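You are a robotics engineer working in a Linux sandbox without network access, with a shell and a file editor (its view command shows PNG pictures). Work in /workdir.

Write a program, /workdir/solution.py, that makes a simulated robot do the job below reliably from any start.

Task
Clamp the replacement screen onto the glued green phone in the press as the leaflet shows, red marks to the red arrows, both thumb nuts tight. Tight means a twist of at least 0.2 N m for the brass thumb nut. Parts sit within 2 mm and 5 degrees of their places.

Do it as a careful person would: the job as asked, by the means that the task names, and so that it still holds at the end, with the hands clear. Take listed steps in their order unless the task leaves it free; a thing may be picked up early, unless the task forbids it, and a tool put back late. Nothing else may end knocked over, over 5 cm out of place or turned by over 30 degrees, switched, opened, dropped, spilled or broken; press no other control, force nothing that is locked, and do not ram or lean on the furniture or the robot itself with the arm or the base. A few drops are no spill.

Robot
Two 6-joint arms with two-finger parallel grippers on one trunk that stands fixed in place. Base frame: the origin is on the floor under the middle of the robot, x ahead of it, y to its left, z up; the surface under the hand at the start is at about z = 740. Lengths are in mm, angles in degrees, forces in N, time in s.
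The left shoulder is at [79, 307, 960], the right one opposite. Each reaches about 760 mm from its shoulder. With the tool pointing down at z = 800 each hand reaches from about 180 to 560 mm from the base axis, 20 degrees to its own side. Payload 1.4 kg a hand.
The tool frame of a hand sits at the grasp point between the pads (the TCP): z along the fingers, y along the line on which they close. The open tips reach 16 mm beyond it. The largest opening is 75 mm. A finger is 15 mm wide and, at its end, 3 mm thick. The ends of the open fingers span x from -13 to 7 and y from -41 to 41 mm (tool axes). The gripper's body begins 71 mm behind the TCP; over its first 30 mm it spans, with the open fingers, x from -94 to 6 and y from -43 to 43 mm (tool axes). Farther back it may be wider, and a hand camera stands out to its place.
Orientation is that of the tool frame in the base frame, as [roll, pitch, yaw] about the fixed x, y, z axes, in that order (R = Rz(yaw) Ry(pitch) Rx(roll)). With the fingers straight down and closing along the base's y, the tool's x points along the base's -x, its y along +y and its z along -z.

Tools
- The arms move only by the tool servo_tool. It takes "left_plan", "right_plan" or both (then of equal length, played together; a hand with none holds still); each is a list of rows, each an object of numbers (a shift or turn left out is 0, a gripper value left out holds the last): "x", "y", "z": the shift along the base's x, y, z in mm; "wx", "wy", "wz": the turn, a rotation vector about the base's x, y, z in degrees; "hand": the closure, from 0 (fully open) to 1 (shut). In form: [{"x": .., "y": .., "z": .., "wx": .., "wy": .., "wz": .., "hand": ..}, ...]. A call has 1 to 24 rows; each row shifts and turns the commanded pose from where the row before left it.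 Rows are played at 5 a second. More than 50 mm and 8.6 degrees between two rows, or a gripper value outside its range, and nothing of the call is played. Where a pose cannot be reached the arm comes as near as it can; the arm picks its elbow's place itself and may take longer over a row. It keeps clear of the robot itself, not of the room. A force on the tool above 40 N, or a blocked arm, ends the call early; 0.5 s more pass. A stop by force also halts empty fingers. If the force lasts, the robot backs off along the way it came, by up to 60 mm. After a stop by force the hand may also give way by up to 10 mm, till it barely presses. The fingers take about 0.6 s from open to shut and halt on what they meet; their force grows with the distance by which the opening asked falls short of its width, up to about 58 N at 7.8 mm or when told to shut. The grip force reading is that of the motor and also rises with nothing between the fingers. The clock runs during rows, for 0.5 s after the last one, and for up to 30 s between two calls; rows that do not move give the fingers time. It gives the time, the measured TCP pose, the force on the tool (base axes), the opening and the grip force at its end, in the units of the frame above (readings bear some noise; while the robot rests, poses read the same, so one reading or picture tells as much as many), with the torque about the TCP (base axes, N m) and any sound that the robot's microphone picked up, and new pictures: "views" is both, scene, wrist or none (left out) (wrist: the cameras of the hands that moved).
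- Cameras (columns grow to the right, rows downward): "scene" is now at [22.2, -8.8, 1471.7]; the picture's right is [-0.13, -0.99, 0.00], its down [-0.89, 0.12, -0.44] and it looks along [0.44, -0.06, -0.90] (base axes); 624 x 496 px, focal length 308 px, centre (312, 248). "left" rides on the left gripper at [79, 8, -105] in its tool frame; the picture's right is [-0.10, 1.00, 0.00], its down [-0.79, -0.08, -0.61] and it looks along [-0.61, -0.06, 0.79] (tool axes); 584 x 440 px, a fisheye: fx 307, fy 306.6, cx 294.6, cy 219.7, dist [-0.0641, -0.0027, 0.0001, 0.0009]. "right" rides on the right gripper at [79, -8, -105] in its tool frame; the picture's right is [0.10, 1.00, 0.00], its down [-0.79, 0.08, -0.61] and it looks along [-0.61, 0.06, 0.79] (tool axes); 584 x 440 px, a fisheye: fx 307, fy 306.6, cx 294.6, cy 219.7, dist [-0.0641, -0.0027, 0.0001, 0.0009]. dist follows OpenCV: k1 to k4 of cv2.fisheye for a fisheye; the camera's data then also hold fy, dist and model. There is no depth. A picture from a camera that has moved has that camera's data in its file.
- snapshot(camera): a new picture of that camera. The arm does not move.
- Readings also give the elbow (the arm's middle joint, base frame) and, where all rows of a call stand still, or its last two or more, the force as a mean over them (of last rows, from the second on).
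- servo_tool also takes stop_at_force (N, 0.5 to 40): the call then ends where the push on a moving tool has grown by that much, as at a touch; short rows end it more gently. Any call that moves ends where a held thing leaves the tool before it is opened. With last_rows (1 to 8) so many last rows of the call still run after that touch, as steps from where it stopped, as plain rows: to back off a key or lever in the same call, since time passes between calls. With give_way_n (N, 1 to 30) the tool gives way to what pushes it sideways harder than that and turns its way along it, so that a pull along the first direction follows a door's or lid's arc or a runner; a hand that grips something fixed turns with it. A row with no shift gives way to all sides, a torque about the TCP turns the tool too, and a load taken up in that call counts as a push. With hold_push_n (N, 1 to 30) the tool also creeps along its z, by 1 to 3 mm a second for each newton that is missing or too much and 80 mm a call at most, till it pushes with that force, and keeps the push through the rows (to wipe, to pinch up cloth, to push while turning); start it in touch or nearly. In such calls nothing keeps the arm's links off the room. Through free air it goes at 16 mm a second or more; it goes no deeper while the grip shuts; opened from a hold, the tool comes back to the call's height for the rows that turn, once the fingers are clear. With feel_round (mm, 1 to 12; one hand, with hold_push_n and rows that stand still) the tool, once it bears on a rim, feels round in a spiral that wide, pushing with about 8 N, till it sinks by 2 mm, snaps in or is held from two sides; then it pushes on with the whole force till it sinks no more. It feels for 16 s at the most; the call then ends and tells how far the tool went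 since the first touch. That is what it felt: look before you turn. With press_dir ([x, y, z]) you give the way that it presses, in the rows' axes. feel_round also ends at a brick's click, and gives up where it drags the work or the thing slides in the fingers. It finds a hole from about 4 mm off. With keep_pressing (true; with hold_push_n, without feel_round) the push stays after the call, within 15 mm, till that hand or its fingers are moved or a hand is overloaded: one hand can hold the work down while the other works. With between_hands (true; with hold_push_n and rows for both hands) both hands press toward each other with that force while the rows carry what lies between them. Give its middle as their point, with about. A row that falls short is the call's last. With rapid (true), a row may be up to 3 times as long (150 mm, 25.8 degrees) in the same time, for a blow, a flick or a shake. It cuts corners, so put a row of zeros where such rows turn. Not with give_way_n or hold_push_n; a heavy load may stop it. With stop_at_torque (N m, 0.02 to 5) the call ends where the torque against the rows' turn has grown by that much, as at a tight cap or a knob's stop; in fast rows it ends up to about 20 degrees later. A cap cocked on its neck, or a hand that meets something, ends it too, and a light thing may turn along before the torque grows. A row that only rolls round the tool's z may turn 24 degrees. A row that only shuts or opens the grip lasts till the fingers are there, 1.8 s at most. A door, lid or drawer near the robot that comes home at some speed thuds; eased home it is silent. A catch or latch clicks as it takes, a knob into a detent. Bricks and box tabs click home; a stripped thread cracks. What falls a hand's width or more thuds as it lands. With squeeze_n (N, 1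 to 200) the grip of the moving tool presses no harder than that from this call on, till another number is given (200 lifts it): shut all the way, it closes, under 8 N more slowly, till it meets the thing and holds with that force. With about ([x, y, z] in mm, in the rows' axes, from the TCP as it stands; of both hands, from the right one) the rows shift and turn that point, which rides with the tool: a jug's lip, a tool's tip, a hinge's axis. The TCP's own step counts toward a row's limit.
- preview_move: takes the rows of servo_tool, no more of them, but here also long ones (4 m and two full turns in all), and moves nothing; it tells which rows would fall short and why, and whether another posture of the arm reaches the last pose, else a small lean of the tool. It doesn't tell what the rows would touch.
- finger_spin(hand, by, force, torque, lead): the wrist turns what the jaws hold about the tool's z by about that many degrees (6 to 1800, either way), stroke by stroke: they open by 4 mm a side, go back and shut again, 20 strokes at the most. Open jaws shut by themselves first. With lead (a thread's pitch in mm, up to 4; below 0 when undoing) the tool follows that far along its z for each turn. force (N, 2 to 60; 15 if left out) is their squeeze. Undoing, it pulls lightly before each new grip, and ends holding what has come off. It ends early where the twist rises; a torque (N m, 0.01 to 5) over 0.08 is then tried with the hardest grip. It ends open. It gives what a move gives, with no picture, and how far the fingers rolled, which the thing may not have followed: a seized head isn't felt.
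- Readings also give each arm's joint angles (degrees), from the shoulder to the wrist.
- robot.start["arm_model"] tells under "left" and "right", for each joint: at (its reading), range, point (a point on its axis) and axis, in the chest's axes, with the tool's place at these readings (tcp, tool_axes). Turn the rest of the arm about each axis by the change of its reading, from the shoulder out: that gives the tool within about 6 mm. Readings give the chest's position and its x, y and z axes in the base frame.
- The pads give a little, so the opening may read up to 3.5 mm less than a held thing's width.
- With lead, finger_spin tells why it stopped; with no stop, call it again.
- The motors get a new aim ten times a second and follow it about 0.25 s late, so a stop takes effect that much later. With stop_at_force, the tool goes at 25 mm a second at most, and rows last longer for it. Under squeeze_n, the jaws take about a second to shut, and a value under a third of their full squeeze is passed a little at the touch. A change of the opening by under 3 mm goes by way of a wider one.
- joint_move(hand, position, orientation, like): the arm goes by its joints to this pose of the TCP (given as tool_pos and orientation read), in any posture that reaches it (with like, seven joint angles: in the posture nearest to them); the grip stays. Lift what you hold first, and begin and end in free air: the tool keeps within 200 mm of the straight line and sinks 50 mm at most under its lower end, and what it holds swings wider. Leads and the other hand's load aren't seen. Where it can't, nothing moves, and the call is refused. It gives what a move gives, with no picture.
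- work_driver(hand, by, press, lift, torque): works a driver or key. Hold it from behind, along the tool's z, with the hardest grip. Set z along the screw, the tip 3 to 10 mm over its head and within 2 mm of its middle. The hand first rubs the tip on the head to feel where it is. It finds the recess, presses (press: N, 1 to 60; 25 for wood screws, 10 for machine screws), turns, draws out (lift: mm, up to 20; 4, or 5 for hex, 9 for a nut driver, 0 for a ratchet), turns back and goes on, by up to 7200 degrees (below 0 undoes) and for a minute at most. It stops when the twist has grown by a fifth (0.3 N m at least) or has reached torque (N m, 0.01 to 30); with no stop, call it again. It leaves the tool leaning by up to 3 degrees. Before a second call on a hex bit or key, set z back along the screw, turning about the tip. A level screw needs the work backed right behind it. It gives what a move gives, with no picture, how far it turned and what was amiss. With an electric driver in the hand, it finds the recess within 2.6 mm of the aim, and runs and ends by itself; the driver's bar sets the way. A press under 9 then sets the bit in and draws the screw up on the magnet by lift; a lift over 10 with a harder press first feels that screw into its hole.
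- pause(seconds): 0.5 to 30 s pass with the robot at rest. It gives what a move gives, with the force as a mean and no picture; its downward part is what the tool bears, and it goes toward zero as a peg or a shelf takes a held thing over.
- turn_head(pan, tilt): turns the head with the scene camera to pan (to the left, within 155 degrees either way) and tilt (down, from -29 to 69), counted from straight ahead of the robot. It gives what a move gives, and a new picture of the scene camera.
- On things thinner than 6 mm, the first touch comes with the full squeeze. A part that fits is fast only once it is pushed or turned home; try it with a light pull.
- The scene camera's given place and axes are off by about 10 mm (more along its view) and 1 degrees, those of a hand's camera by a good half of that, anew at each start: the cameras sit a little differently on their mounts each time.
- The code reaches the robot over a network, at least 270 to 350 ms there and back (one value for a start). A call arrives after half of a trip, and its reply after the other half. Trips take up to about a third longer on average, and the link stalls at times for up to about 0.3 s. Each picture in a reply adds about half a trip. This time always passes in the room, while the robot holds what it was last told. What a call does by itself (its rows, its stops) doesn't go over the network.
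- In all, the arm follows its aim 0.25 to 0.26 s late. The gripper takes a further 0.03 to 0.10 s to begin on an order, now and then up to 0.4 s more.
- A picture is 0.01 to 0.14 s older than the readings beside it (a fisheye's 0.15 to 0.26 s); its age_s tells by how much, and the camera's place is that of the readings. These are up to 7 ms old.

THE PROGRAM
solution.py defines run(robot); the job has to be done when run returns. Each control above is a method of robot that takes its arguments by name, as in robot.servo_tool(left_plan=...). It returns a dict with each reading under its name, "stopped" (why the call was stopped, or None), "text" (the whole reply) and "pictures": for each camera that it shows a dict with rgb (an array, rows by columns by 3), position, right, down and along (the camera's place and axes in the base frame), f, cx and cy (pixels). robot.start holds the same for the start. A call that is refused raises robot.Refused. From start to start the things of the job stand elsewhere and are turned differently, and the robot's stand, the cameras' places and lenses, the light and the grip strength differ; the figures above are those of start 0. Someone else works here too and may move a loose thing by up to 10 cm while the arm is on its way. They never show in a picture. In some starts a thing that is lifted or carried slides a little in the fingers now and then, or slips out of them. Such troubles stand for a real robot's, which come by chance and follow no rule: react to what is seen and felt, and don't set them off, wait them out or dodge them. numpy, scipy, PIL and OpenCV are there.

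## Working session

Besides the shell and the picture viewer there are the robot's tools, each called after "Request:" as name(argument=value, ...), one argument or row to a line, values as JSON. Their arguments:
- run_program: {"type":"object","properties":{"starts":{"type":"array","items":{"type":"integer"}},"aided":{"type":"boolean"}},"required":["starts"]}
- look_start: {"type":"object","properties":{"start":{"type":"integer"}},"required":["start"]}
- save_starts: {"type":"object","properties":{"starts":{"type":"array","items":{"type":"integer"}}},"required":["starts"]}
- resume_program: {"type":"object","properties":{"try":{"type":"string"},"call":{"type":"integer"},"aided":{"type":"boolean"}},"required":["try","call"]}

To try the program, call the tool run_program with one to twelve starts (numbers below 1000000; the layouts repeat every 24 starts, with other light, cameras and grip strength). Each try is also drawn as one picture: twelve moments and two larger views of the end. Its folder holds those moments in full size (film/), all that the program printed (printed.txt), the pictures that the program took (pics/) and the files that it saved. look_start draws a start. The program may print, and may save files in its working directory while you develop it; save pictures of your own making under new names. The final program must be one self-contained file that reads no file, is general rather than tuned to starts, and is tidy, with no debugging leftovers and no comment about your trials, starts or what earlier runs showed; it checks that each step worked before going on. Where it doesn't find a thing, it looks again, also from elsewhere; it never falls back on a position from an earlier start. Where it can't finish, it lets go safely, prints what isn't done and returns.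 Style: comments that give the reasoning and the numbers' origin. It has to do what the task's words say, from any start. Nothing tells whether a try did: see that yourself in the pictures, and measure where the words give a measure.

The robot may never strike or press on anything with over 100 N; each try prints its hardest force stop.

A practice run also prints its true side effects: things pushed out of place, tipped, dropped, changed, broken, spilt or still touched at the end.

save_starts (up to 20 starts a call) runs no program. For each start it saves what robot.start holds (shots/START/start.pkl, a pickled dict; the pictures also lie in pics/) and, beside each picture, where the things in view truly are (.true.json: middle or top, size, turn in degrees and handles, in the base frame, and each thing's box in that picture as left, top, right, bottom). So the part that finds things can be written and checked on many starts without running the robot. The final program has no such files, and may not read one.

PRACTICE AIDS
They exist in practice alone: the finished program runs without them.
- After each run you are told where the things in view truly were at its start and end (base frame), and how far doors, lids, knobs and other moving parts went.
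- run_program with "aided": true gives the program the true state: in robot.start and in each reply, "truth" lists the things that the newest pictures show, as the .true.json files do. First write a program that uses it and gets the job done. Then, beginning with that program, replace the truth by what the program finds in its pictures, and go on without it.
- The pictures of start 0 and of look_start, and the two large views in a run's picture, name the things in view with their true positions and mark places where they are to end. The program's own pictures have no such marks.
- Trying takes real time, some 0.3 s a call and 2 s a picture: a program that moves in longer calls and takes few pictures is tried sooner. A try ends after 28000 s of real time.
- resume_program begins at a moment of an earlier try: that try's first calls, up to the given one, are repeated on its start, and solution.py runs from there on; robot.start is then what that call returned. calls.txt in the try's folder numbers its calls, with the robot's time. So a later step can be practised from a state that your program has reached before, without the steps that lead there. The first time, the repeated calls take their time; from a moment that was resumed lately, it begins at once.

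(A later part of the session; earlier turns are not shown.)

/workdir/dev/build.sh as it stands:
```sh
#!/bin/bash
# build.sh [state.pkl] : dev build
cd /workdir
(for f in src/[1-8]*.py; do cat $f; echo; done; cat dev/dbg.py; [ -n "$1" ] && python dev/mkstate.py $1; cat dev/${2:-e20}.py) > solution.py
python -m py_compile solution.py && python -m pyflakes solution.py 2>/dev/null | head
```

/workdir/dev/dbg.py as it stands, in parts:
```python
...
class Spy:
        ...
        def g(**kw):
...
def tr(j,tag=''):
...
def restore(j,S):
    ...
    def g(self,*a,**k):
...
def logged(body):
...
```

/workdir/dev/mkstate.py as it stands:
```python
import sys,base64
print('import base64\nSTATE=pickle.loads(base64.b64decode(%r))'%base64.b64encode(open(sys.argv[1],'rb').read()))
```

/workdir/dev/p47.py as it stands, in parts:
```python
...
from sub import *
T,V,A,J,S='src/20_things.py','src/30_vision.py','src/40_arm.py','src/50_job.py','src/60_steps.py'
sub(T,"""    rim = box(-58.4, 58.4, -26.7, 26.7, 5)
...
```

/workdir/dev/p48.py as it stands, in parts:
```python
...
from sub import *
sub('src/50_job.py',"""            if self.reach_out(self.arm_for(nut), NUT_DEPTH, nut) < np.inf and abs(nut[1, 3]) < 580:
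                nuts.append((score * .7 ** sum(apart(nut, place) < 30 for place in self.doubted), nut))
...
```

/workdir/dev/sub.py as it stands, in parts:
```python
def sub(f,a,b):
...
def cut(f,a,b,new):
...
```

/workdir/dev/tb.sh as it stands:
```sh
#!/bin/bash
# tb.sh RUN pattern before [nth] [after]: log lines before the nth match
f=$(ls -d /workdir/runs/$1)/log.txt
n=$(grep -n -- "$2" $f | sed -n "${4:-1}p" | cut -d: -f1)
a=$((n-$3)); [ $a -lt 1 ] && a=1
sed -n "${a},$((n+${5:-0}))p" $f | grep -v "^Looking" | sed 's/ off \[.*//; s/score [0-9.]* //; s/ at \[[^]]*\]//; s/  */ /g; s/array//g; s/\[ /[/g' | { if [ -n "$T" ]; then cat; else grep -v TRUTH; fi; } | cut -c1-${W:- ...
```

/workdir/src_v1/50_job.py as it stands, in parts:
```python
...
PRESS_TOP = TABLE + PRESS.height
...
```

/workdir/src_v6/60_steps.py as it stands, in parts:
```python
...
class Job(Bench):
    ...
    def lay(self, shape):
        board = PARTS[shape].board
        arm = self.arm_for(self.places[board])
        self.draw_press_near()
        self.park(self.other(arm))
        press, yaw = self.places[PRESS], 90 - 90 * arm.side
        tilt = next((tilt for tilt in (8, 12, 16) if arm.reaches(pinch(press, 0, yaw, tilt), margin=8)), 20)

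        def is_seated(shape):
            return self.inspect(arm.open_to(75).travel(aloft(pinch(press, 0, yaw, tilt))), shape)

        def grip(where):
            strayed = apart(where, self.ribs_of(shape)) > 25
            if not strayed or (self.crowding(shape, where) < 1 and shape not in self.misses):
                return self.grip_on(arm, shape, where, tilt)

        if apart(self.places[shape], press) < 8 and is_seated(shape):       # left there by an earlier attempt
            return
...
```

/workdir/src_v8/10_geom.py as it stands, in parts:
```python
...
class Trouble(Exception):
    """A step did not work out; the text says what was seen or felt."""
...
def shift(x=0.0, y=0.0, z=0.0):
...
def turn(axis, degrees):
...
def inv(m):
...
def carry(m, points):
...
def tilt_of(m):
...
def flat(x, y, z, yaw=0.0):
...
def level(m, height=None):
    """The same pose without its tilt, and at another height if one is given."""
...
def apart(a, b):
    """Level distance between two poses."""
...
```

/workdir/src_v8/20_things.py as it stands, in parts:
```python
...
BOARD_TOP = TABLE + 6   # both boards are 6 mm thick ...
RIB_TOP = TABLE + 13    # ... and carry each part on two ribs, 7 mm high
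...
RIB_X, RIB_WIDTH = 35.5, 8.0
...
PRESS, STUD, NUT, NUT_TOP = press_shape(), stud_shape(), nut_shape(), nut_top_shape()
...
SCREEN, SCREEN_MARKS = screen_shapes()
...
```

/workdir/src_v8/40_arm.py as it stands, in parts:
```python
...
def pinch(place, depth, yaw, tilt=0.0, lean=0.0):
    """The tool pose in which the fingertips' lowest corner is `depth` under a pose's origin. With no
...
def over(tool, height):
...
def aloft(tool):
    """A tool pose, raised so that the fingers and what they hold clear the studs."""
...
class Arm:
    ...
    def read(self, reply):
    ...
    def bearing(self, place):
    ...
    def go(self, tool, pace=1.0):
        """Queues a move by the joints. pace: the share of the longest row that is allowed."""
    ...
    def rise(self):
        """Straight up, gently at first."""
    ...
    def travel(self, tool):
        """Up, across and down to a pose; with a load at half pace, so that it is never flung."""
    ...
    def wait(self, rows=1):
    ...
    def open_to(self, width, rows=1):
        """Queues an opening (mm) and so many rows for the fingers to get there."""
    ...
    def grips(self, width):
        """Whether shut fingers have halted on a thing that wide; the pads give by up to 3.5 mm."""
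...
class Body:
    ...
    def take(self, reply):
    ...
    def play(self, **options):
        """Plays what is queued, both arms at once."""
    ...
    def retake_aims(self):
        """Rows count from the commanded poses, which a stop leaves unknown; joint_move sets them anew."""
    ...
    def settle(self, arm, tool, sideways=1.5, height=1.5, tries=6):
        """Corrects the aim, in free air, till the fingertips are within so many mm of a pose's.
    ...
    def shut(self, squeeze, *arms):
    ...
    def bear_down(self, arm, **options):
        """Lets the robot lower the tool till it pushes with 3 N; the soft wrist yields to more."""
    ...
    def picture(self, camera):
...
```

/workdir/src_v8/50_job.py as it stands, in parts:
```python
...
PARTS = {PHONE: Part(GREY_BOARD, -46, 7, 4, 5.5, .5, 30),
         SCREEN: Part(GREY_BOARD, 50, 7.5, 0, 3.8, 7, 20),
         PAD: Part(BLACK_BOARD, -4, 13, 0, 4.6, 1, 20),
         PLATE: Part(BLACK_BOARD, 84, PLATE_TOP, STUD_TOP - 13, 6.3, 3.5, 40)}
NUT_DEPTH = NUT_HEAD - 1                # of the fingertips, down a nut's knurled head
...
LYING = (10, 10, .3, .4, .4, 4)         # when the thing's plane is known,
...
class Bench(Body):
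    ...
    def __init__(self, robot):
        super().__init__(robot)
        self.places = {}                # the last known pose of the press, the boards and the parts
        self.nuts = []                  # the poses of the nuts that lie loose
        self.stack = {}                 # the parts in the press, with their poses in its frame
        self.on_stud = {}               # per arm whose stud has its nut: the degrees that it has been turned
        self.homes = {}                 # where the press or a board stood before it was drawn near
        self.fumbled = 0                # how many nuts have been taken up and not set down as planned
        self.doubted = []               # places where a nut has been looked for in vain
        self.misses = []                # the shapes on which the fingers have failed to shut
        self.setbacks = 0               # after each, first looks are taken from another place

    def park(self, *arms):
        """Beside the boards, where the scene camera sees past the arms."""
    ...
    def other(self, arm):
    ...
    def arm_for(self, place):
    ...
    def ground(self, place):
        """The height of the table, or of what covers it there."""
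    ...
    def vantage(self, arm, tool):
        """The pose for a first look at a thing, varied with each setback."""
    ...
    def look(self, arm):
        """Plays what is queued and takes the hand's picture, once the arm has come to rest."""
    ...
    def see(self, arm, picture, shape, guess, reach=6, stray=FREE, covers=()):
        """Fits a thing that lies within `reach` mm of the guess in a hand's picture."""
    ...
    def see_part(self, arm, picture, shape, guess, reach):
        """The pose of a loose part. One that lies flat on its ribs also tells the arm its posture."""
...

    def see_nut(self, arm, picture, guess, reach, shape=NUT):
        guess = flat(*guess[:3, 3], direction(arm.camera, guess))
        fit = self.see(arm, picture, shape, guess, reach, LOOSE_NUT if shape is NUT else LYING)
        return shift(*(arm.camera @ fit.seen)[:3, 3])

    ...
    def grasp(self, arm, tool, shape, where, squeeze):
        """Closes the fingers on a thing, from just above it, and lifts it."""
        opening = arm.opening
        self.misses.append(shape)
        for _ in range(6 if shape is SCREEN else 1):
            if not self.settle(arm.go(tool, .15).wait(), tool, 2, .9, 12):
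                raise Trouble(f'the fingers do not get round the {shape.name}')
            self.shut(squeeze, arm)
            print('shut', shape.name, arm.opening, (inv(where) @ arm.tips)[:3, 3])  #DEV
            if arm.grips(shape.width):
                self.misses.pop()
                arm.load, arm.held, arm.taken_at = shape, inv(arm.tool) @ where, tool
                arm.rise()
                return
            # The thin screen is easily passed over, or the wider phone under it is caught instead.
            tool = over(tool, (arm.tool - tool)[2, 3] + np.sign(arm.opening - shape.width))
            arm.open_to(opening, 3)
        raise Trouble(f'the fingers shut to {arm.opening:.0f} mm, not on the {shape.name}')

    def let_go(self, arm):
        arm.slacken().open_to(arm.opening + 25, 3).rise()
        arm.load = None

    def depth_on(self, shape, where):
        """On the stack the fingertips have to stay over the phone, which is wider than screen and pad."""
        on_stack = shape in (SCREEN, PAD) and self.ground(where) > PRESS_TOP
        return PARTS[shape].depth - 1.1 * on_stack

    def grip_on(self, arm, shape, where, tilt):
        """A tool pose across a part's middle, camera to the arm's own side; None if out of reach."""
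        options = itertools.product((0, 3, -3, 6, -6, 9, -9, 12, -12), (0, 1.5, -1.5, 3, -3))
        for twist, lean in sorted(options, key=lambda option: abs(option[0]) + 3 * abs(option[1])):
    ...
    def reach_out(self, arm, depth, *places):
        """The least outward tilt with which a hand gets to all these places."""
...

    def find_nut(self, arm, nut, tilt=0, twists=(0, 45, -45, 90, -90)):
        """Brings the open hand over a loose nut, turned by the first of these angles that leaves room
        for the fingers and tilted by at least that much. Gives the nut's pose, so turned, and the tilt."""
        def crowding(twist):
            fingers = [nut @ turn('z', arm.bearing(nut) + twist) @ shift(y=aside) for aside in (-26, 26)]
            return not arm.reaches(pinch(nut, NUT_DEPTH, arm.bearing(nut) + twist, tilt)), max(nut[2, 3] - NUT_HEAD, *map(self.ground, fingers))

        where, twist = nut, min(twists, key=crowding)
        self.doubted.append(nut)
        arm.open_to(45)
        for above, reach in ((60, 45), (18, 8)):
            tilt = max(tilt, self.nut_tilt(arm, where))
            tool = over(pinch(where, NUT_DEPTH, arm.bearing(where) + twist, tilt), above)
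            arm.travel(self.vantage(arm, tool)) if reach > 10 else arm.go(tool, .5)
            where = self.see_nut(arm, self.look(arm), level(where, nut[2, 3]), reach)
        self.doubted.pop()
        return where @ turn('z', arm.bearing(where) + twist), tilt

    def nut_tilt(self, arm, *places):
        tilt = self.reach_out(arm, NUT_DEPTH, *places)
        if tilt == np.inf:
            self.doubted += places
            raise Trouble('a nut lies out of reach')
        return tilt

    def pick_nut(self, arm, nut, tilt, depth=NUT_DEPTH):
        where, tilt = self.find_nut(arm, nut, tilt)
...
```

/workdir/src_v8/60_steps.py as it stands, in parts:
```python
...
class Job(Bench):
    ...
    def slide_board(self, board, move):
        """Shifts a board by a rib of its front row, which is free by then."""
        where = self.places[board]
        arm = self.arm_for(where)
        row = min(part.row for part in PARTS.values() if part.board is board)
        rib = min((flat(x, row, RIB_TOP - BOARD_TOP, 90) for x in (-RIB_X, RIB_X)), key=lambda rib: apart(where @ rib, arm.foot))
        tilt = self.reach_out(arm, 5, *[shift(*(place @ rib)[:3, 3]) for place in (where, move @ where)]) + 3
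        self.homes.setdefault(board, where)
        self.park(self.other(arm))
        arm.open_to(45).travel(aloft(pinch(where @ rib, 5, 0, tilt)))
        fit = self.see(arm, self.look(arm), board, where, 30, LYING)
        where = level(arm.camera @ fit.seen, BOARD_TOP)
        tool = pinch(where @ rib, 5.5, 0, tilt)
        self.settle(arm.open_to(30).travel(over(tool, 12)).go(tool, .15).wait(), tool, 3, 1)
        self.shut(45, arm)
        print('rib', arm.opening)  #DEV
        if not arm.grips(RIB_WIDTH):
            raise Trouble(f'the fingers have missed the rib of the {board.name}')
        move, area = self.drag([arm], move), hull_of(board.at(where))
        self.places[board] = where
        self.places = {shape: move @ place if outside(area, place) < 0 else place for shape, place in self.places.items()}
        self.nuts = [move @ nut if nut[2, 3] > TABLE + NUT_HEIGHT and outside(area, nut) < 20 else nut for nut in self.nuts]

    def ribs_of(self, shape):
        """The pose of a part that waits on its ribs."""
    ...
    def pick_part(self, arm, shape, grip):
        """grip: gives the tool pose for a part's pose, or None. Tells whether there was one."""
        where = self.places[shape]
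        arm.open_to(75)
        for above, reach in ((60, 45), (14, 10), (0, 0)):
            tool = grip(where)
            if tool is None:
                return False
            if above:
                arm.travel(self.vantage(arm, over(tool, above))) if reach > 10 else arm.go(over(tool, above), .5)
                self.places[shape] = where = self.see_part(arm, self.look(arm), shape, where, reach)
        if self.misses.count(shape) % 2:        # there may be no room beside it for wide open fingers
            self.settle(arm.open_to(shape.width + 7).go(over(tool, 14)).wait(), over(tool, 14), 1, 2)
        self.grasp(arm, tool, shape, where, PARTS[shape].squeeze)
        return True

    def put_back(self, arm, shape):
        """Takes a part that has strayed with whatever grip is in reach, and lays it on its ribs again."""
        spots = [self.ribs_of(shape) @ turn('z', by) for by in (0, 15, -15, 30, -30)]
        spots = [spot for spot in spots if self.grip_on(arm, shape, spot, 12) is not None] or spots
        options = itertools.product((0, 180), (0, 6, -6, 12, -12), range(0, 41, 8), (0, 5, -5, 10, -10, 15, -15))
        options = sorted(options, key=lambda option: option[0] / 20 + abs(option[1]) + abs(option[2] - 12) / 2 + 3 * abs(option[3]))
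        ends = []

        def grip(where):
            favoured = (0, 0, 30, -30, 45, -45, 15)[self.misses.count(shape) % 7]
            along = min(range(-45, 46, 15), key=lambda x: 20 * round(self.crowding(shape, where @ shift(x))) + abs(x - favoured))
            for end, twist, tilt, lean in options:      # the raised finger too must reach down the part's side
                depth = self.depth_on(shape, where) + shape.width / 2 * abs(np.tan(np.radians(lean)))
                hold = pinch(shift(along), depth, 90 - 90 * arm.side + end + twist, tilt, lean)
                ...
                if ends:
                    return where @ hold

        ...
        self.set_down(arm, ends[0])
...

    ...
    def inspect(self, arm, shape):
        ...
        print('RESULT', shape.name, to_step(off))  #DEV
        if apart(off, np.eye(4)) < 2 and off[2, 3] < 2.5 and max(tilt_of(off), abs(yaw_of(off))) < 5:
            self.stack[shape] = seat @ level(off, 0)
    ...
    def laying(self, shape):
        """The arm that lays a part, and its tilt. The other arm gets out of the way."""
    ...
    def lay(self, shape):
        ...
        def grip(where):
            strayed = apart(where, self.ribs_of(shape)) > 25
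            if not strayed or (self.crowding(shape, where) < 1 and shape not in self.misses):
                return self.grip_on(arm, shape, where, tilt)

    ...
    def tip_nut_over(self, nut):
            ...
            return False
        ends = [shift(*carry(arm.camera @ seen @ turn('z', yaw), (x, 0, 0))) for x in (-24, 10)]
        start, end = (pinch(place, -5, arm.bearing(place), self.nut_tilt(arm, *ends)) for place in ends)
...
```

```bash
cd /workdir && cat > dev/e27.py <<'E'
def body(r):
    j=Job(r);restore(j,STATE)
    shape=[s for s in PARTS if s not in j.stack][0]
    arm,_=j.laying(shape);where=j.places[shape]
    for trial,(push,side) in enumerate(((3,-1),(6,-1),(3,1))):
        tilt=j.reach_out(arm,0,shift(*where[:3,3]))
        arm.open_to(75).travel(aloft(pinch(shift(*where[:3,3]),-60,arm.bearing(where),tilt)))
        where=j.see_part(arm,j.look(arm),shape,where,45);tr(j,'before')
        tool=pinch(shift(*where[:3,3]),-5,arm.bearing(where),tilt)
        j.settle(arm.open_to(0).travel(tool).wait(),tool,4,2)
        j.bear_down(arm);print('down',arm.tips[:3,3],arm.force)
        way=side*where[:2,1]*2.5
        j.take(r.servo_tool(**{arm.name+'_plan':[dict(x=way[0],y=way[1])]*20},hold_push_n=push,press_dir=[0,0,-1]));arm.aim=arm.joints
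        print('slid',arm.tips[:3,3],arm.force)
        arm.rise();j.play();j.retake_aims();j.picture('scene');tr(j,'after')
run=logged(body)
E
dev/build.sh runs/049_start64/s254.pkl e27
```

```text
(no output)
```

Request:
resume_program(
  try="049_start64",
  call=254,
  aided=true,
)

```text
start 64: the program ran to its end; ended at 637 s after 35 calls; force stops 0; side effects: none; picture: runs/050_start64/film.png
truly, at the start (base frame, mm): glued green phone middle [492.0, 300.0, 757.0], turned -102.0 degrees; replacement screen middle [586.0, 280.0, 754.0], turned -102.0 degrees; yellow rubber pad middle [479.0, -279.0, 756.0], turned -94.0 degrees; blue pressure plate middle [567.0, -285.0, 757.0], turned -94.0 degrees; brass thumb nut middle [609.0, -111.0, 747.0], turned 39.0 degrees; brass thumb nut middle [370.0, -231.0, 753.0], turned -138.0 degrees; screen press base middle [515.0, -20.0, 765.0], turned -90.0 degrees; grey screen board middle [537.0, 290.0, 746.0], turned -102.0 degrees; black press board middle [483.0, -279.0, 747.0], turned -94.0 degrees
truly, at the end (base frame, mm): glued green phone middle [462.0, 7.0, 758.0], turned -87.0 degrees; replacement screen middle [463.0, 7.0, 760.0], turned -87.0 degrees; yellow rubber pad middle [490.0, -278.0, 754.0], turned -94.0 degrees; blue pressure plate middle [560.0, -283.0, 757.0], turned -96.0 degrees; brass thumb nut middle [609.0, -111.0, 747.0], turned 39.0 degrees; brass thumb nut middle [351.0, -229.0, 753.0], turned -138.0 degrees; black press board middle [465.0, -277.0, 747.0], turned -94.0 degrees; screen press base middle [463.0, 8.0, 765.0], turned -87.0 degrees; press leaflet middle [766.0, -63.0, 873.0], turned -90.0 degrees; grey screen board middle [503.0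, 294.0, 746.0], turned -102.0 degrees; white stock carton middle [860.0, -550.0, 770.0], turned -87.0 degrees
ok
```

```bash
cd /workdir && T=1 W=240 dev/tb.sh '050*' laying 0 1 80 2>/dev/null || true; grep -v nudge runs/050*/log.txt | cut -c1-260
```

```text
 see#8 r pad share 0.75 hits 80 vs guess [-9.82 -20.05 -0.82 -14.68 -0.45 -1.9 ]
 TRUTH before phone 462,7,758 -87 t0; screen 463,7,760 -87 t0; pad 499,-280,756 -95 t14; plate 554,-284,757 -95 t0; nut 609,-111,747 39 t0; nut 370,-231,753 -138 t0; black 484,-279,747 -94 t0; base 463,8,765 -87 t0; grey 503,294,746 -102 t0
 nudge [-0.15 0.21 1.1 0.03 0.01 0.02] [3.2 58.43 63.19 58.82 0.5 -5.2 ] [0.14 1.01 0.22 -0.56 -0.25 -0.33] 0.0
 nudge [-0.14 -0.02 -0.12 -0.04 -0.04 0.05] [3.22 58.45 63.71 58.12 0.79 -5.3 ] [0.13 0.99 0.25 -0.56 0.33 -0.23] 0.19
 settle in 2 calls, to call 10 [-0.55 -0.07 -0.25 -0.15 -0.14 0.18]
down [513.87 -289.2 758.07] [0. -0.6 4.9]
slid [499.67 -287.03 758.65] [5.3 -0.3 5.5]
 TRUTH after phone 462,7,758 -87 t0; screen 463,7,760 -87 t0; pad 486,-279,756 -95 t0; plate 543,-282,757 -95 t0; nut 609,-111,747 39 t0; nut 359,-230,753 -138 t0; black 473,-278,747 -94 t0; base 463,8,765 -87 t0; grey 503,294,746 -102 t0
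 see#18 r pad share 1.00 hits 83 vs guess [-0.31 -12.17 -3.19 13.51 0.64 -0.03]
 TRUTH before phone 462,7,758 -87 t0; screen 463,7,760 -87 t0; pad 486,-279,756 -95 t0; plate 543,-282,757 -95 t0; nut 609,-111,747 39 t0; nut 359,-230,753 -138 t0; black 473,-278,747 -94 t0; base 463,8,765 -87 t0; grey 503,294,746 -102 t0
 nudge [-0.2 0.28 0.06 0.05 0.01 0. ] [3.47 55.76 68.89 56.04 0.41 -5.1 ] [0.13 1.11 0.01 -0.19 -0.19 0.28] 0.25
 settle in 1 calls, to call 19 [-0.81 1.13 0.12 0.19 0.03 0. ]
down [502.94 -286.69 759.03] [0.2 -0.1 4.8]
slid [499. -285.16 759.11] [5.3 -1. 7.8]
 TRUTH after phone 462,7,758 -87 t0; screen 463,7,760 -87 t0; pad 478,-278,756 -95 t0; plate 535,-282,757 -95 t0; nut 609,-111,747 39 t0; nut 351,-229,753 -138 t0; black 465,-277,747 -94 t0; base 463,8,765 -87 t0; grey 503,294,746 -102 t0
 see#27 r pad share 1.00 hits 82 vs guess [0.02 -9.25 -0.16 -1.03 -0.12 -0.03]
 TRUTH before phone 462,7,758 -87 t0; screen 463,7,760 -87 t0; pad 478,-278,756 -95 t0; plate 535,-282,757 -95 t0; nut 609,-111,747 39 t0; nut 351,-229,753 -138 t0; black 465,-277,747 -94 t0; base 463,8,765 -87 t0; grey 503,294,746 -102 t0
 nudge [-0.84 0.03 -1.48 0.01 0.2 0.07] [3.6 54.43 72.44 54.78 0.5 -5.4 ] [0.17 0.66 0.14 -0.54 -0.29 -0.09] 0.35
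 nudge [-0. 0.21 -0.08 0.02 0.08 0.09] [3.66 54.42 71.68 55.09 0.48 -5.39] [0.11 0.68 -0.3 0.34 -0.27 -0.09] 0.12
 settle in 2 calls, to call 29 [-0.01 0.83 -0.17 0.09 0.31 0.35]
down [494.76 -286.62 759.08] [-1.5 0.5 4.5]
slid [536.73 -288.07 756.04] [-6.9 0.3 3.3]
 TRUTH after phone 462,7,758 -87 t0; screen 463,7,760 -87 t0; pad 490,-278,754 -94 t11; plate 560,-283,757 -96 t0; nut 609,-111,747 39 t0; nut 351,-229,753 -138 t0; black 465,-277,747 -94 t0; base 463,8,765 -87 t0; grey 503,294,746 -102 t0;
  see#8 r pad score 0.00 share 0.75 hits 80 at [ 515.49 -289.15  758.18  -11.72   11.61  -94.34] vs guess [ -9.82 -20.05  -0.82 -14.68  -0.45  -1.9 ] off [-0.16 -0.6   1.16 -0.98 -0.63  5.19]
  TRUTH before phone 462,7,758 -87 t0; screen 463,7,760 -87 t0; pad 499,-280,756 -95 t14; plate 554,-284,757 -95 t0; nut 609,-111,747 39 t0; nut 370,-231,753 -138 t0; black 484,-279,747 -94 t0; base 463,8,765 -87 t0; grey  503,294,746 -102 t0; carton 860,-550,
  settle in 2 calls, to call 10 [-0.55 -0.07 -0.25 -0.15 -0.14  0.18]
down [ 513.87 -289.2   758.07] [ 0.  -0.6  4.9]
slid [ 499.67 -287.03  758.65] [ 5.3 -0.3  5.5]
  TRUTH after phone 462,7,758 -87 t0; screen 463,7,760 -87 t0; pad 486,-279,756 -95 t0; plate 543,-282,757 -95 t0; nut 609,-111,747 39 t0; nut 359,-230,753 -138 t0; black 473,-278,747 -94 t0; base 463,8,765 -87 t0; grey  503,294,746 -102 t0
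  see#18 r pad score 0.00 share 1.00 hits 83 at [ 502.99 -287.78  758.17   -0.93    0.91  -94.94] vs guess [ -0.31 -12.17  -3.19  13.51   0.64  -0.03] off [-0.16 -0.6   1.16 -0.98 -0.63  5.19]
  TRUTH before phone 462,7,758 -87 t0; screen 463,7,760 -87 t0; pad 486,-279,756 -95 t0; plate 543,-282,757 -95 t0; nut 609,-111,747 39 t0; nut 359,-230,753 -138 t0; black 473,-278,747 -94 t0; base 463,8,765 -87 t0; grey  503,294,746 -102 t0
  settle in 1 calls, to call 19 [-0.81  1.13  0.12  0.19  0.03  0.  ]
down [ 502.94 -286.69  759.03] [ 0.2 -0.1  4.8]
slid [ 499.   -285.16  759.11] [ 5.3 -1.   7.8]
  TRUTH after phone 462,7,758 -87 t0; screen 463,7,760 -87 t0; pad 478,-278,756 -95 t0; plate 535,-282,757 -95 t0; nut 609,-111,747 39 t0; nut 351,-229,753 -138 t0; black 465,-277,747 -94 t0; base 463,8,765 -87 t0; grey  503,294,746 -102 t0
  see#27 r pad score 0.00 share 1.00 hits 82 at [ 494.93 -287.03  758.73   -0.88    0.76  -94.95] vs guess [ 0.02 -9.25 -0.16 -1.03 -0.12 -0.03] off [-0.15 -0.72  1.17 -1.11 -0.6   5.17]
  TRUTH before phone 462,7,758 -87 t0; screen 463,7,760 -87 t0; pad 478,-278,756 -95 t0; plate 535,-282,757 -95 t0; nut 609,-111,747 39 t0; nut 351,-229,753 -138 t0; black 465,-277,747 -94 t0; base 463,8,765 -87 t0; grey  503,294,746 -102 t0
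  settle in 2 calls, to call 29 [-0.01  0.83 -0.17  0.09  0.31  0.35]
down [ 494.76 -286.62  759.08] [-1.5  0.5  4.5]
slid [ 536.73 -288.07  756.04] [-6.9  0.3  3.3]
  TRUTH after phone 462,7,758 -87 t0; screen 463,7,760 -87 t0; pad 490,-278,754 -94 t11; plate 560,-283,757 -96 t0; nut 609,-111,747 39 t0; nut 351,-229,753 -138 t0; black 465,-277,747 -94 t0; base 463,8,765 -87 t0; grey  503,294,746 -102 t0; carton 860,-550,7
```

```bash
cd /workdir && python dev/a47.py '049*' pad v | cut -c1-200; python dev/res.py '049*' phone screen plate | cut -c1-1500;  W=200 dev/tb.sh 049_start64 "TROUBLE.*not settled" 80 1 0 | grep misfit
```

```text
49 [-0.13  0.18  1.15  0.91 -0.12 -0.22] [-0.31  0.09  0.24 -0.2 ] [-0.  1.]
50 [ 0.11 -0.85  0.53 -0.13 -0.01  0.14] [-0.22 -0.97  0.25  0.14] [ 0.67 -1.  ]
59 [-0.11 -0.74  2.66 -0.31  0.44 -0.14] [-0.6  -0.83  0.31 -0.1 ] [ 0.67 -1.  ]
61 [ 0.21  0.25  2.97  0.66 -0.21 -0.29] [-0.23  0.29  0.32 -0.25] [-0.  1.]
64 [-0.19  0.12  2.5  -0.17 -0.04 -0.13] [-1.57  1.39  0.31 -0.09] [-1.67  1.67]
65 [-0.06  0.18  4.74  0.09  0.15  0.07] [-0.4  -0.05  0.1  -0.02] [-0.  0.]
66 [-0.31  0.    2.99 -0.6  -0.01  0.04] [-0.75 -0.12  0.36 -0.03] [-0.   -0.67]
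67 [-0.66 -0.53  3.12  0.16  0.25  0.38] [-1.64  0.36  0.22  0.38] [-2.  0.]
68 [-0.36  0.67  4.55  0.09  0.15 -0.05] [-0.55  0.64  0.54 -0.14] [-0.  1.]
69 [0.04 0.28 3.3  0.11 0.24 0.3 ] [-0.31  0.16  0.08  0.27] [-0.33  1.  ]
70 [-0.37 -0.33  2.68 -0.23 -0.12  0.02] [-0.81 -0.5   1.29 -0.01] [-0.33 -0.67]
[-0.17 -0.07  2.84  0.05  0.07 -0.67  0.04  0.37 -0.27  0.21] 
 [0.24 0.45 1.18 0.41 0.19 0.48 0.64 0.32 0.8  0.91]
49 phone [-0.15 -0.05  0.72  0.11 -0.16  0.37] [1.31 1.51 8.78 0.15] ['phone 456,-17,758 -91 t0', 'base 455,-17,765 -91 t0']
49 screen [-0.61  0.19 -0.03  0.01 -0.05  0.12] [ 0.58 -0.    8.79  0.2 ] ['screen 455,-17,760 -91 t0', 'base 455,-17,765 -91 t0']
49 plate [ 1.28 -0.57  0.47 -1.06  0.53 -0.27] [-1.33  1.73 28.64 -0.02] ['plate 455,-18,771 -91 t0', 'base 455,-17,765 -91 t0']
50 phone [-0.37  0.25  0.57 -0.01 -0.2  -0.05] [ 0.43  0.67  9.38 -0.02] ['phone 426,-73,758 -86 t0', 'base 426,-74,765 -86 t0']
50 screen [-0.43  0.65 -0.02  0.01 -0.04  0.54] [-0.19 -0.7   6.64  0.03] ['screen 426,-73,760 -86 t0', 'base 426,-74,765 -86 t0']
50 screen [-0.44  0.03 -0.03  0.01 -0.04  0.49] [-0.19 -0.7   6.64  0.03] ['screen 426,-73,760 -86 t0', 'base 426,-74,765 -86 t0']
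50 plate [ 1.22 -0.78  0.93  0.94  0.18 -0.06] [-1.13  1.42 26.94 -0.06] ['plate 425,-74,771 -86 t0', 'base 426,-74,765 -86 t0']
misfit [-0.31 0.83 0.87 0.77 -0.03 -0.14] [-1.03 1.88 -2.9 0.57 0.2 -0.29] [-2.5 -1.3 1.8] [-0.16 0.82 0.25 -0.09 -0.23 -0.32]
misfit [1.03 -0.54 1.32 0.48 0.01 0.16] [3.39 -1.57 -2.05 0.36 0.03 0.31] [3.9 3.4 -1. ] [-0.32 -0.9 -0.1 0.02 -0.31 -0.13]
misfit [-1.83 2.32 8.17 0.78 0.51 -0.08] [-0.43 0.24 2.08 0.13 0.1 -0.15] [-2.3 -1.3 -1.4] [-0.1 -0.48 -0.17 -0.27 -0.33 0.42]
misfit [-1.57 2.08 4.38 0.93 0.51 -0.25] [-2.23 2.16 -0.7 0.47 0.39 -0.48] [-3.2 -2.8 0.6] [-0.14 0.89 -0.05 -0.15 -0.21 0.31]
misfit [-0.08 0.3 1.06 0.54 0.22 -0.05] [0.34 0.41 -2.48 0.43 0.32 -0.1 ] [2.2 2.1 -1.6] [-0.14 -1.21 0.37 -0.01 -0.21 -0.45]
misfit [-0.97 2.1 7.16 0.78 0.68 0.31] [1.48 0.15 1.7 0.22 0.31 0.55] [-0.9 -0.7 -0.7] [-0.15 -0.97 0.49 -0.22 -0.11 -0.05]
misfit [-2.55 3.54 7.04 0.58 0.87 0.02] [-2.59 3. 1.16 0.18 0.56 0.03] [-1.1 0.2 0.5] [-0.05 0.88 -0.1 -0.11 -0.24 0.36]
misfit [-0.54 0.25 0.5 0.18 0.03 -0.13] [-1.51 0.81 -3.15 0.16 0.15 -0.22] [2.3 1.7 1. ] [-0.2 0.39 0.34 0.16 -0.26 0.26]
misfit [0.21 -0.54 0.9 -0.19 -0.07 0.09] [0.94 -1.01 -2.52 -0.14 0.03 0.16] [0. 0.7 -1.7] [-0.03 -1.67 0.42 -0.02 -0.25 -0.31]
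misfit [-1.72 2.11 7.16 0.53 0.29 0.13] [-0.2 0.32 1.57 -0.06 -0.08 0.22] [-0.6 -0.4 -0.6] [-0.1 -1.73 0.43 -0.46 -0.26 -0.3 ]
misfit [-2.33 2.87 7.42 0.36 0.25 -0.18] [-1.86 1.54 1.42 -0.09 -0.07 -0.3 ] [-0.1 -0.4 0.5] [-0.02 0.19 0.79 -0.59 -0.15 0.31]
misfit [-2.14 2.98 7.24 0.35 0.24 0.09] [-0.97 1.59 1.57 -0.02 -0.1 0.15] [3. 2.1 0. ] [-0.09 0.23 1.02 -0.55 -0.27 -0.43]
misfit [-1.96 2.89 7.03 0.43 0.26 0.27] [-1.6 1.77 1.07 -0.01 -0.08 0.43] [-2.4 -2.6 -0.1] [-0.02 0.11 1.01 -0.6 -0.25 -0.22]
misfit [0.22 -0.61 0.98 -0.28 0.04 0.09] [1.24 -1.16 -2.34 -0.21 0.17 0.15] [4.2 4.2 -0.8] [0.01 -0.07 0.25 -0.21 -0.06 0.31]
misfit [-2.91 3.53 9.64 0.56 0.84 -0.26] [-1.09 1.09 3.3 0.07 0.26 -0.41] [1.9 -0.1 -1.4] [-0.07 -1.41 0.23 -0.53 -0.17 0.2 ]
misfit [-3.08 3.55 9.73 0.82 0.82 0. ] [-2.27 1.42 2.9 0.12 0.24 0. ] [-1.4 -1.1 -0.3] [-0.08 0.55 0.59 -0.61 -0.07 -0.33]
misfit [-0.55 0.54 0.92 -0.09 -0.11 0.12] [-0.94 0.86 -2.75 -0.06 -0.14 0.18] [-1.1 -1.9 -0.9] [-0.03 -0.17 1.1 -0.75 0.39 -0.22]
misfit [-1.77 3.33 7.48 0.34 0.16 0.26] [-0.25 1.86 1.75 -0.06 -0.26 0.38] [-1.4 -0.6 -0.9] [-0.09 -1.64 1.12 -0.83 0.28 -0.02]
misfit [-2.06 3.66 7.64 0.29 0.17 0.03] [-0.8 2.31 1.75 -0.12 -0.18 0.05] [2.8 1.8 -0.8] [-0.15 0.36 0.68 -0.64 -0.42 0.31]
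misfit [-0.62 0.01 2.79 -0.16 0.14 0.15] [-0.39 -0.74 -1.53 -0.3 0.09 0.22] [0.9 0.9 -0.9] [-0.04 0.16 0.34 -0.38 -0.28 0.31]
misfit [-0.32 0.23 3.19 -0.03 0.04 -0.09] [0.78 -0.78 -0.96 -0.16 -0.14 -0.12] [1.3 1. -0.8] [-0.03 -1.73 0.36 -0.36 0.24 0. ]Traceback (most recent call last):
  File "/workdir/dev/res.py", line 11, in <module>
    if n in sys.argv[2:]: print(f.split('start')[1][:-8],n,v,last[[0,1,2,5]],re.findall(r'(?:%s|base) [^;]*'%n,L[i+1]))
                                                             ~~~~^^^^^^^^^^^
TypeError: 'NoneType' object is not subscriptable
```

```bash
cd /workdir && cat > dev/a57.py <<'E'
import sys,glob,re,numpy as np
np.set_printoptions(precision=2,suppress=True,linewidth=170)
R={}
for f in sorted(glob.glob('runs/'+sys.argv[1]+'/log.txt')):
    for l in open(f):
        if l.startswith('RESULT'):
            R.setdefault(l.split()[1],[]).append(np.array(l[l.index('[')+1:l.index(']')].split(),float))
for k,v in R.items():
    v=np.array(v);d=np.hypot(v[:,0],v[:,1]);g=v[d<2.5]
    print(k,len(v),'mean',g.mean(0),'sd',g.std(0),'top',np.sort(d)[-8:], 'ztop',np.sort(g[:,2])[-3:])
E
python dev/a57.py '04[5-9]*'
```

```text
phone 41 mean [-0.08 -0.21  0.6   0.   -0.19  0.07] sd [0.21 0.2  0.14 0.13 0.07 0.17] top [0.52 0.54 0.55 0.57 0.58 0.62 2.59 6.47] ztop [0.85 0.88 0.89]
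screen 42 mean [-0.42  0.54 -0.03  0.01 -0.04  0.37] sd [0.26 0.3  0.01 0.01 0.01 0.15] top [1.   1.   1.16 1.18 1.27 1.37 3.79 3.79] ztop [-0.01 -0.01 -0.01]
pad 60 mean [-0.73  0.04  0.52  0.01 -0.01 -0.02] sd [0.57 0.58 0.23 0.29 0.16 0.18] top [2.59 2.67 2.69 2.74 2.94 3.2  3.36 6.38] ztop [0.84 0.86 1.29]
plate 31 mean [ 0.94 -0.48  0.85  0.24  0.23 -0.14] sd [0.37 0.31 0.42 0.62 0.21 0.13] top [1.37 1.4  1.41 1.45 1.45 1.46 1.58 1.65] ztop [1.56 1.6  2.34]
```

```bash
cd /workdir && cat > dev/p49.py <<'E'
import sys;sys.path.insert(0,'/workdir/dev')
from sub import *
J,S='src/50_job.py','src/60_steps.py'
sub(J,"        self.misses = []                # the shapes on which the fingers have failed to shut\n",
      "        self.misses = 0                 # how often in a row the fingers have failed to get hold\n")
cut(J,"        opening = arm.opening\n        self.misses.append(shape)","    def let_go",'''        opening = arm.opening
        self.misses += 1
        for _ in range(6):
            blocked = not self.settle(arm.go(tool, .15).wait(), tool, 2, .9, 12)
            if blocked:     # a finger that has landed on something beside it may slide off as it closes in
                self.settle(arm.open_to(shape.width + 2, 3), tool, 2, .9, 3)
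            self.shut(squeeze, arm)
            width = arm.opening
            print('shut', shape.name, arm.opening, (inv(where) @ arm.tips)[:3, 3], 'blocked' * blocked)  #DEV
            if arm.grips(shape.width):
                self.misses = 0
                arm.load, arm.held, arm.taken_at = shape, inv(arm.tool) @ where, arm.tool
                arm.rise()
                return
            if blocked or shape is not SCREEN:
                break
            # The thin screen is easily passed over, or the wider phone under it is caught instead.
            tool = over(tool, (arm.tool - tool)[2, 3] + np.sign(width - shape.width))
            arm.open_to(opening, 3)
        raise Trouble(f'the fingers shut to {width:.0f} mm, not on the {shape.name}')

    def shove(self, arm, *places):
        """Moves the shut fingertips slowly from one place to another."""
        start, end = (pinch(place, 0, arm.bearing(place), self.tilt_for(arm, *places)) for place in places)
        self.settle(arm.open_to(0).travel(start).wait(), start, 3, 1.5)
        arm.go(end, .08).rise()
        self.play()

''')
sub(J,'''    def nut_tilt(self, arm, *places):
        tilt = self.reach_out(arm, NUT_DEPTH, *places)
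        if tilt == np.inf:
            self.doubted += places
            raise Trouble('a nut lies out of reach')
        return tilt

''','')
sub(J,'''    def find_nut(self''','''    def tilt_for(self, arm, *places):
        tilt = self.reach_out(arm, NUT_DEPTH, *places)
        if tilt == np.inf:
            self.doubted += places
            raise Trouble(f'what lies at {places[0][:2, 3].round()} is out of reach')
        return tilt

    def find_nut(self''')
sub(J,'''    def see_nut(self''','''    def see_board(self, arm, board):
        """The scene camera leaves a board's place unsure by 2 cm, so a hand goes over its front to look."""
        front = shift(*carry(self.places[board], (0, -40, 0)))
        arm.open_to(45).travel(self.vantage(arm, pinch(front, 0, arm.bearing(front), self.tilt_for(arm, front) + 3)))
        fit = self.see(arm, self.look(arm), board, self.places[board], 35, LYING)
        self.places[board] = level(arm.camera @ fit.seen, BOARD_TOP)
        return self.places[board]

    def see_nut(self''')
for f in (J,S):
    s=open('/workdir/'+f).read();open('/workdir/'+f,'w').write(s.replace('nut_tilt','tilt_for'))
cut(S,'''        where = self.places[board]
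        arm = self.arm_for(where)
        row =''',"        tool = pinch(where @ rib, 5.5",'''        arm = self.arm_for(self.places[board])
        self.park(self.other(arm))
        where = self.see_board(arm, board)
        self.homes.setdefault(board, where)
        row = min(part.row for part in PARTS.values() if part.board is board)
        rib = min((flat(x, row, RIB_TOP - BOARD_TOP, 90) for x in (-RIB_X, RIB_X)), key=lambda rib: apart(where @ rib, arm.foot))
        tilt = self.tilt_for(arm, *[shift(*(place @ rib)[:3, 3]) for place in (where, move @ where)]) + 3
''')
sub(S,"        self.places[board] = where\n        self.places = {","        self.places = {")
cut(S,"        if self.misses.count(shape) % 2:","        self.grasp(arm, tool, shape, where, PARTS",'''        fallen = self.ground(where) < PRESS_TOP and (tilt_of(where) > 3 or where[2, 3] < RIB_TOP + shape.height - 3)
        if self.misses % 4 == 3 and self.ground(where) < PRESS_TOP:
            self.shove_part(arm, shape)
            raise Trouble(f'the {shape.name} had to be pushed clear')
        if fallen or self.misses % 4:       # there may be no room beside it for wide open fingers
            self.settle(arm.open_to(shape.width + 7).go(over(tool, 14)).wait(), over(tool, 14), 1, 2)
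''')
sub(S,'''    def put_back(self, arm, shape):
        """Takes a part that has strayed with whatever grip is in reach, and lays it on its ribs again."""
''','''    def shove_part(self, arm, shape):
        """Pushes a part lengthwise, the way that is free, so that an end comes clear of what lies against its side."""
        where, end = self.places[shape], shape.length / 2

        def hindrance(way):
            return max(self.ground(where @ shift(way * x)) for x in (-end - 16, end + 45)), -apart(where @ shift(way), self.places[PRESS])

        way = min((-1, 1), key=hindrance)
        self.misses += 1
        self.shove(arm, *[shift(*carry(where, (way * (x - end), 0, -PARTS[shape].depth))) for x in (-16, 35)])

    def put_back(self, arm, shape):
        """Takes a part that has strayed with whatever grip is in reach, and lays it on its ribs again."""
        self.see_board(arm, PARTS[shape].board)
''')
sub(S,"favoured = (0, 0, 30, -30, 45, -45, 15)[self.misses.count(shape) % 7]","favoured = (0, 45, -45, 0, 45, -45, 0, 0, -45, 45, 0, 0)[self.misses % 12]")
sub(S,'''            strayed = apart(where, self.ribs_of(shape)) > 25
            if not strayed or (self.crowding(shape, where) < 1 and shape not in self.misses):
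''','''            if not self.misses and (apart(where, self.ribs_of(shape)) < 25 or self.crowding(shape, where) < 1):
''')
cut(S,"        ends = [shift(*carry(arm.camera @ seen @ turn('z', yaw)","        return True\n\n    def hub_is_up",
"        self.shove(arm, *[shift(*carry(arm.camera @ seen @ turn('z', yaw), (x, 0, 5))) for x in (-24, 10)])\n")
sub(S,"        if apart(off, np.eye(4)) < 2 and off","        limit = 2 if PARTS[shape].guide else 1.7        # this look errs by 0.3 mm, which matters where nothing guides\n        if apart(off, np.eye(4)) < limit and off")
E
python dev/p49.py && sed -i 's/favoured = (0, 45, -45, 0, 45, -45, 0, 0, -45, 45, 0, 0)\[self.misses % 12\]/favoured = (0, 45, -45)[self.misses % 3]/' src/60_steps.py && dev/build.sh runs/049_start64/s254.pkl && grep -n "favoured" src/60_steps.py
```

```text
221:            favoured = (0, 45, -45)[self.misses % 3]
222:            along = min(range(-45, 46, 15), key=lambda x: 20 * round(self.crowding(shape, where @ shift(x))) + abs(x - favoured))
```

Request:
resume_program(
  try="049_start64",
  call=254,
  aided=true,
)

```text
start 64: the program ran to its end; ended at 945 s after 170 calls; force stops 0; side effects: none; picture: runs/051_start64/film.png
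truly, at the start (base frame, mm): glued green phone middle [492.0, 300.0, 757.0], turned -102.0 degrees; replacement screen middle [586.0, 280.0, 754.0], turned -102.0 degrees; yellow rubber pad middle [479.0, -279.0, 756.0], turned -94.0 degrees; blue pressure plate middle [567.0, -285.0, 757.0], turned -94.0 degrees; brass thumb nut middle [609.0, -111.0, 747.0], turned 39.0 degrees; brass thumb nut middle [370.0, -231.0, 753.0], turned -138.0 degrees; screen press base middle [515.0, -20.0, 765.0], turned -90.0 degrees; grey screen board middle [537.0, 290.0, 746.0], turned -102.0 degrees; black press board middle [483.0, -279.0, 747.0], turned -94.0 degrees
truly, at the end (base frame, mm): glued green phone middle [462.0, 7.0, 758.0], turned -87.0 degrees; replacement screen middle [463.0, 7.0, 760.0], turned -87.0 degrees; yellow rubber pad middle [501.0, -347.0, 755.0], turned -95.0 degrees; blue pressure plate middle [551.0, -372.0, 757.0], turned -95.0 degrees; brass thumb nut middle [609.0, -111.0, 747.0], turned 39.0 degrees; brass thumb nut middle [373.0, -269.0, 753.0], turned -144.0 degrees; black press board middle [481.0, -328.0, 747.0], turned -100.0 degrees; grey screen board middle [503.0, 294.0, 746.0], turned -102.0 degrees
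ok
['the fingers shut to 0 mm, not on the pad', 'the fingers shut to 0 mm, not on the pad', 'the fingers shut to 0 mm, not on the pad', 'the pad had to be pushed clear', 'the fingers shut to 0 mm, not on the pad'] ['Not done: the pad is not in the press; the plate is not in the press; the left stud has no nut; the right stud has no nut; the nuts are not tight.\n', 'END 944.7 calls 170\n']
```

```bash
cd /workdir && grep -v "nudge\|press score" runs/051*/log.txt | grep -v "TRUTH \(orient\|survey\|lay\|put_back\|pick_part\)" | sed 's/ off \[.*//; s/score [0-9.]* //; s/  */ /g; s/phone.*; pad/pad/; s/; nut.*; black/; black/' | grep -v "^==\|^Look" | cut -c1-170
```

```text
 TRUTH free_hands pad 499,-280,756 -95 t14; plate 554,-284,757 -95 t0; black 484,-279,747 -94 t0; grey 503,294,746 -102 t0
 see#13 r pad share 0.97 hits 92 at [ 527.7 -294.82 761.89 -12.5 9.67 -94.41] vs guess [ -7.59 -2.56 2.89 -13.92 -2.03 -2.92]
 see#15 r pad share 0.98 hits 94 at [ 524.5 -290.48 758.7 -11.25 11.98 -94.29] vs guess [-4.2 -2.72 -3.78 -0.76 2.18 0.36]
 settle in 5 calls, to call 20 [-0.94 -0.22 0.6 0.31 0.21 -0.12]
 settle in 13 calls, to call 33 [-1.41 -0.23 6.09 -0.46 -0.71 0.22]
 settle in 4 calls, to call 37 [-3.54 0.16 3.45 -0.47 -0.28 0.28]
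shut pad 0.2 [ 0.69 -3.28 0.78] blocked
TROUBLE call 38 the fingers shut to 0 mm, not on the pad | work lay pick_part grasp
 TRUTH free_hands pad 500,-280,755 -94 t14; plate 553,-284,757 -94 t0; black 483,-279,747 -94 t0; grey 503,294,746 -102 t0
 see#47 r black board share 0.97 hits 101 at [ 502.85 -292.96 745.22 -0.09 -0.27 -94.21] vs guess [ -5.13 -12.5 -0.78 0.12 -0.22 -0.21]
 see#49 r pad share 0.95 hits 95 at [ 521.22 -297.9 759.75 -11.54 9.87 -94.33] vs guess [ -5.4 -4.2 0.75 -13.44 -1.4 -1.81]
 see#51 r pad share 0.98 hits 107 at [ 518.45 -289.53 754.9 -9.96 12.24 -94.04] vs guess [-8.25 -2.27 -5.29 -0.61 2.41 0.54]
 settle in 5 calls, to call 56 [ 0.46 0.46 1.09 0.05 -0. 0.19]
 settle in 13 calls, to call 69 [-0.15 -0.37 10.96 0.12 -0.76 -0.11]
 settle in 4 calls, to call 73 [-0.4 -0.67 9.39 0.14 -0.54 -0.04]
shut pad 0.0 [45.86 -3.22 5.47] blocked
TROUBLE call 74 the fingers shut to 0 mm, not on the pad | work lay put_back pick_part grasp
 TRUTH free_hands pad 501,-280,755 -98 t12; plate 553,-283,757 -95 t0; black 483,-279,747 -94 t0; grey 503,294,746 -102 t0
 see#83 r black board share 0.94 hits 94 at [ 499.73 -287.49 745.48 -0.5 -0.43 -94.4 ] vs guess [ -7.2 -24.72 -0.52 -0.02 -0.59 0.6 ]
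 see#85 r pad share 0.68 hits 75 at [ 518.3 -286.91 755.61 -7.32 10.25 -98.43] vs guess [-11.24 -19.48 -3.39 -11.02 1.25 -2.76]
 see#87 r pad share 0.96 hits 88 at [ 517.32 -272.52 752.88 -17.44 5.45 -94.29] vs guess [-14.02 -2.55 -3.52 -2.79 -9.9 2.77]
 settle in 2 calls, to call 89 [ 0.83 0.56 1.25 -0.1 -0.02 -0.38]
 settle in 13 calls, to call 102 [-4.72 -0.84 5.43 -0.51 0.47 0.35]
 settle in 4 calls, to call 106 [-3.97 -1.07 4.5 -0.55 0.23 0.46]
shut pad 0.1 [31.99 -6.33 1.95] blocked
TROUBLE call 107 the fingers shut to 0 mm, not on the pad | work lay put_back pick_part grasp
 TRUTH free_hands pad 507,-284,754 -94 t11; plate 552,-318,757 -95 t0; black 483,-279,747 -94 t0; grey 503,294,746 -102 t0
 see#116 r black board share 0.92 hits 108 at [ 507.85 -291.17 745.13 -0.72 -0.57 -94.23] vs guess [-16.72 -11.76 -0.87 -0.06 -0.82 0.77]
 see#118 r pad share 0.93 hits 91 at [ 531.32 -288.21 741.57 -2.43 14.37 -94.8 ] vs guess [-17.9 -5.13 -17.43 -10.88 7.04 -0.24]
 see#120 r pad share 0.91 hits 83 at [ 527.55 -282.01 745.34 -6.08 10.48 -94.82] vs guess [-6.2 -4.88 2.15 0.37 -4.71 -0.31]
 settle in 8 calls, to call 128 [-3.26 -0.5 2. -0.15 0. -0.06]
TROUBLE call 130 the pad had to be pushed clear | work lay put_back pick_part
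 TRUTH free_hands pad 506,-300,755 -90 t12; plate 554,-328,757 -90 t0; black 483,-284,747 -94 t0; grey 503,294,746 -102 t0
 see#138 r black board share 0.86 hits 88 at [ 503.94 -297.59 745.11 -0.37 -0.66 -94.61] vs guess [ -6.57 -10.4 -0.89 0.21 -0.64 0.39]
 see#140 r pad share 0.86 hits 81 at [ 525.64 -302. 742.09 -5.29 13.87 -90.13] vs guess [-23.08 -3.96 -16.91 -12.14 5.57 -1.57]
 see#142 r pad share 0.96 hits 87 at [ 520.72 -298.48 745.91 -8.8 10.39 -89.61] vs guess [-3.76 -5.62 2.35 -0.03 -4.47 0.12]
 settle in 7 calls, to call 149 [ 5.03 3.53 10.91 0.05 -1.25 0.13]
 settle in 13 calls, to call 162 [ 7.2 3.57 23.28 -0.02 -3.15 0.39]
 settle in 4 calls, to call 166 [ 7.85 3.4 22.08 0.08 -2.89 0.4 ]
shut pad 0.1 [40.41 2.45 18.7 ] blocked
TROUBLE call 167 the fingers shut to 0 mm, not on the pad | work lay put_back pick_part grasp
 TRUTH free_hands pad 501,-347,755 -95 t12; plate 551,-372,757 -95 t0; black 481,-328,747 -100 t0; grey 503,294,746 -102 t0
Not done: the pad is not in the press; the plate is not in the press; the left stud has no nut; the right stud has no nut; the nuts are not tight.
END 944.7 calls 170
```

```bash
cd /workdir && (cat dev/e20.py; cat <<'E'
_lay=Job.lay
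def _l(self,shape):
    _lay(self,shape);print('END laid',shape.name);raise ZeroDivisionError
Job.lay=_l
E
) > dev/e28.py && cat > dev/sh.sh <<'E'
#!/bin/bash
grep -v "nudge\|press score\|^misfit" /workdir/runs/$1*/log.txt | grep -v "TRUTH \(orient\|survey\|lay\|put_back\|inspect\)" | sed 's/ off \[.*//; s/score [0-9.]* //; s/  */ /g; s/; nut.*; black/; black/' | grep -v "^==\|^Look" | cut -c1-${W:-170}
E
chmod +x dev/sh.sh; grep -n "TROUBLE\|^== lay" runs/047_start59/log.txt | cut -c1-150; dev/build.sh runs/049_start58/s115.pkl e28
```

```text
9:== lay ['phone'] call 7 t 21.9
86:== lay ['screen'] call 71 t 133.7
127:== lay ['pad'] call 99 t 179.1
201:== lay ['plate'] call 151 t 265.2
212:TROUBLE call 161 a move ended early (stopped in row 24 (right hand): the held thing left the tool; the commanded pose is now the measured one) | w
224:== lay ['plate'] call 166 t 308.8
245:TROUBLE call 184 the fingers do not get round the plate | work lay put_back pick_part grasp
257:== lay ['plate'] call 190 t 365.7
278:TROUBLE call 208 the fingers do not get round the plate | work lay put_back pick_part grasp
290:== lay ['plate'] call 214 t 424.6
311:TROUBLE call 232 the fingers do not get round the plate | work lay put_back pick_part grasp
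323:== lay ['plate'] call 238 t 481.9
344:TROUBLE call 256 the fingers do not get round the plate | work lay put_back pick_part grasp
```

Request:
resume_program(
  try="049_start58",
  call=115,
  aided=true,
)

```text
start 58: the program ran to its end; ended at 870 s after 229 calls; force stops 0; side effects: none; picture: runs/052_start58/film.png
truly, at the start (base frame, mm): glued green phone middle [435.0, 142.0, 757.0], turned -86.0 degrees; replacement screen middle [531.0, 149.0, 754.0], turned -86.0 degrees; yellow rubber pad middle [429.0, -425.0, 756.0], turned -90.0 degrees; blue pressure plate middle [517.0, -425.0, 757.0], turned -90.0 degrees; brass thumb nut middle [266.0, -356.0, 747.0], turned 10.0 degrees; brass thumb nut middle [755.0, -369.0, 747.0], turned 40.0 degrees; black press board middle [433.0, -425.0, 747.0], turned -90.0 degrees; grey screen board middle [481.0, 145.0, 746.0], turned -86.0 degrees; screen press base middle [465.0, -120.0, 765.0], turned -90.0 degrees
truly, at the end (base frame, mm): glued green phone middle [407.0, -74.0, 758.0], turned -88.0 degrees; replacement screen middle [407.0, -74.0, 760.0], turned -88.0 degrees; yellow rubber pad middle [429.0, -425.0, 756.0], turned -90.0 degrees; blue pressure plate middle [517.0, -425.0, 757.0], turned -90.0 degrees; brass thumb nut middle [266.0, -356.0, 747.0], turned 10.0 degrees; brass thumb nut middle [755.0, -369.0, 747.0], turned 40.0 degrees; screen press base middle [407.0, -74.0, 765.0], turned -88.0 degrees; black press board middle [433.0, -425.0, 747.0], turned -90.0 degrees; grey screen board middle [481.0, 145.0, 746.0], turned -86.0 degrees; press leaflet middle [745.0, 5.0, 873.0], turned -89.0 degrees
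FAIL ZeroDivisionError()
['the fingers shut to 0 mm, not on the screen', 'a move ended early (stopped in row 5 (left hand): the held thing left the tool; the commanded pose is now the measured one)', 'the fingers shut to 0 mm, not on the screen', 'the screen had to be pushed clear', 'the screen is not where it was expected', 'the fingers shut to 0 mm, not on the screen'] ['END laid screen\n']
```

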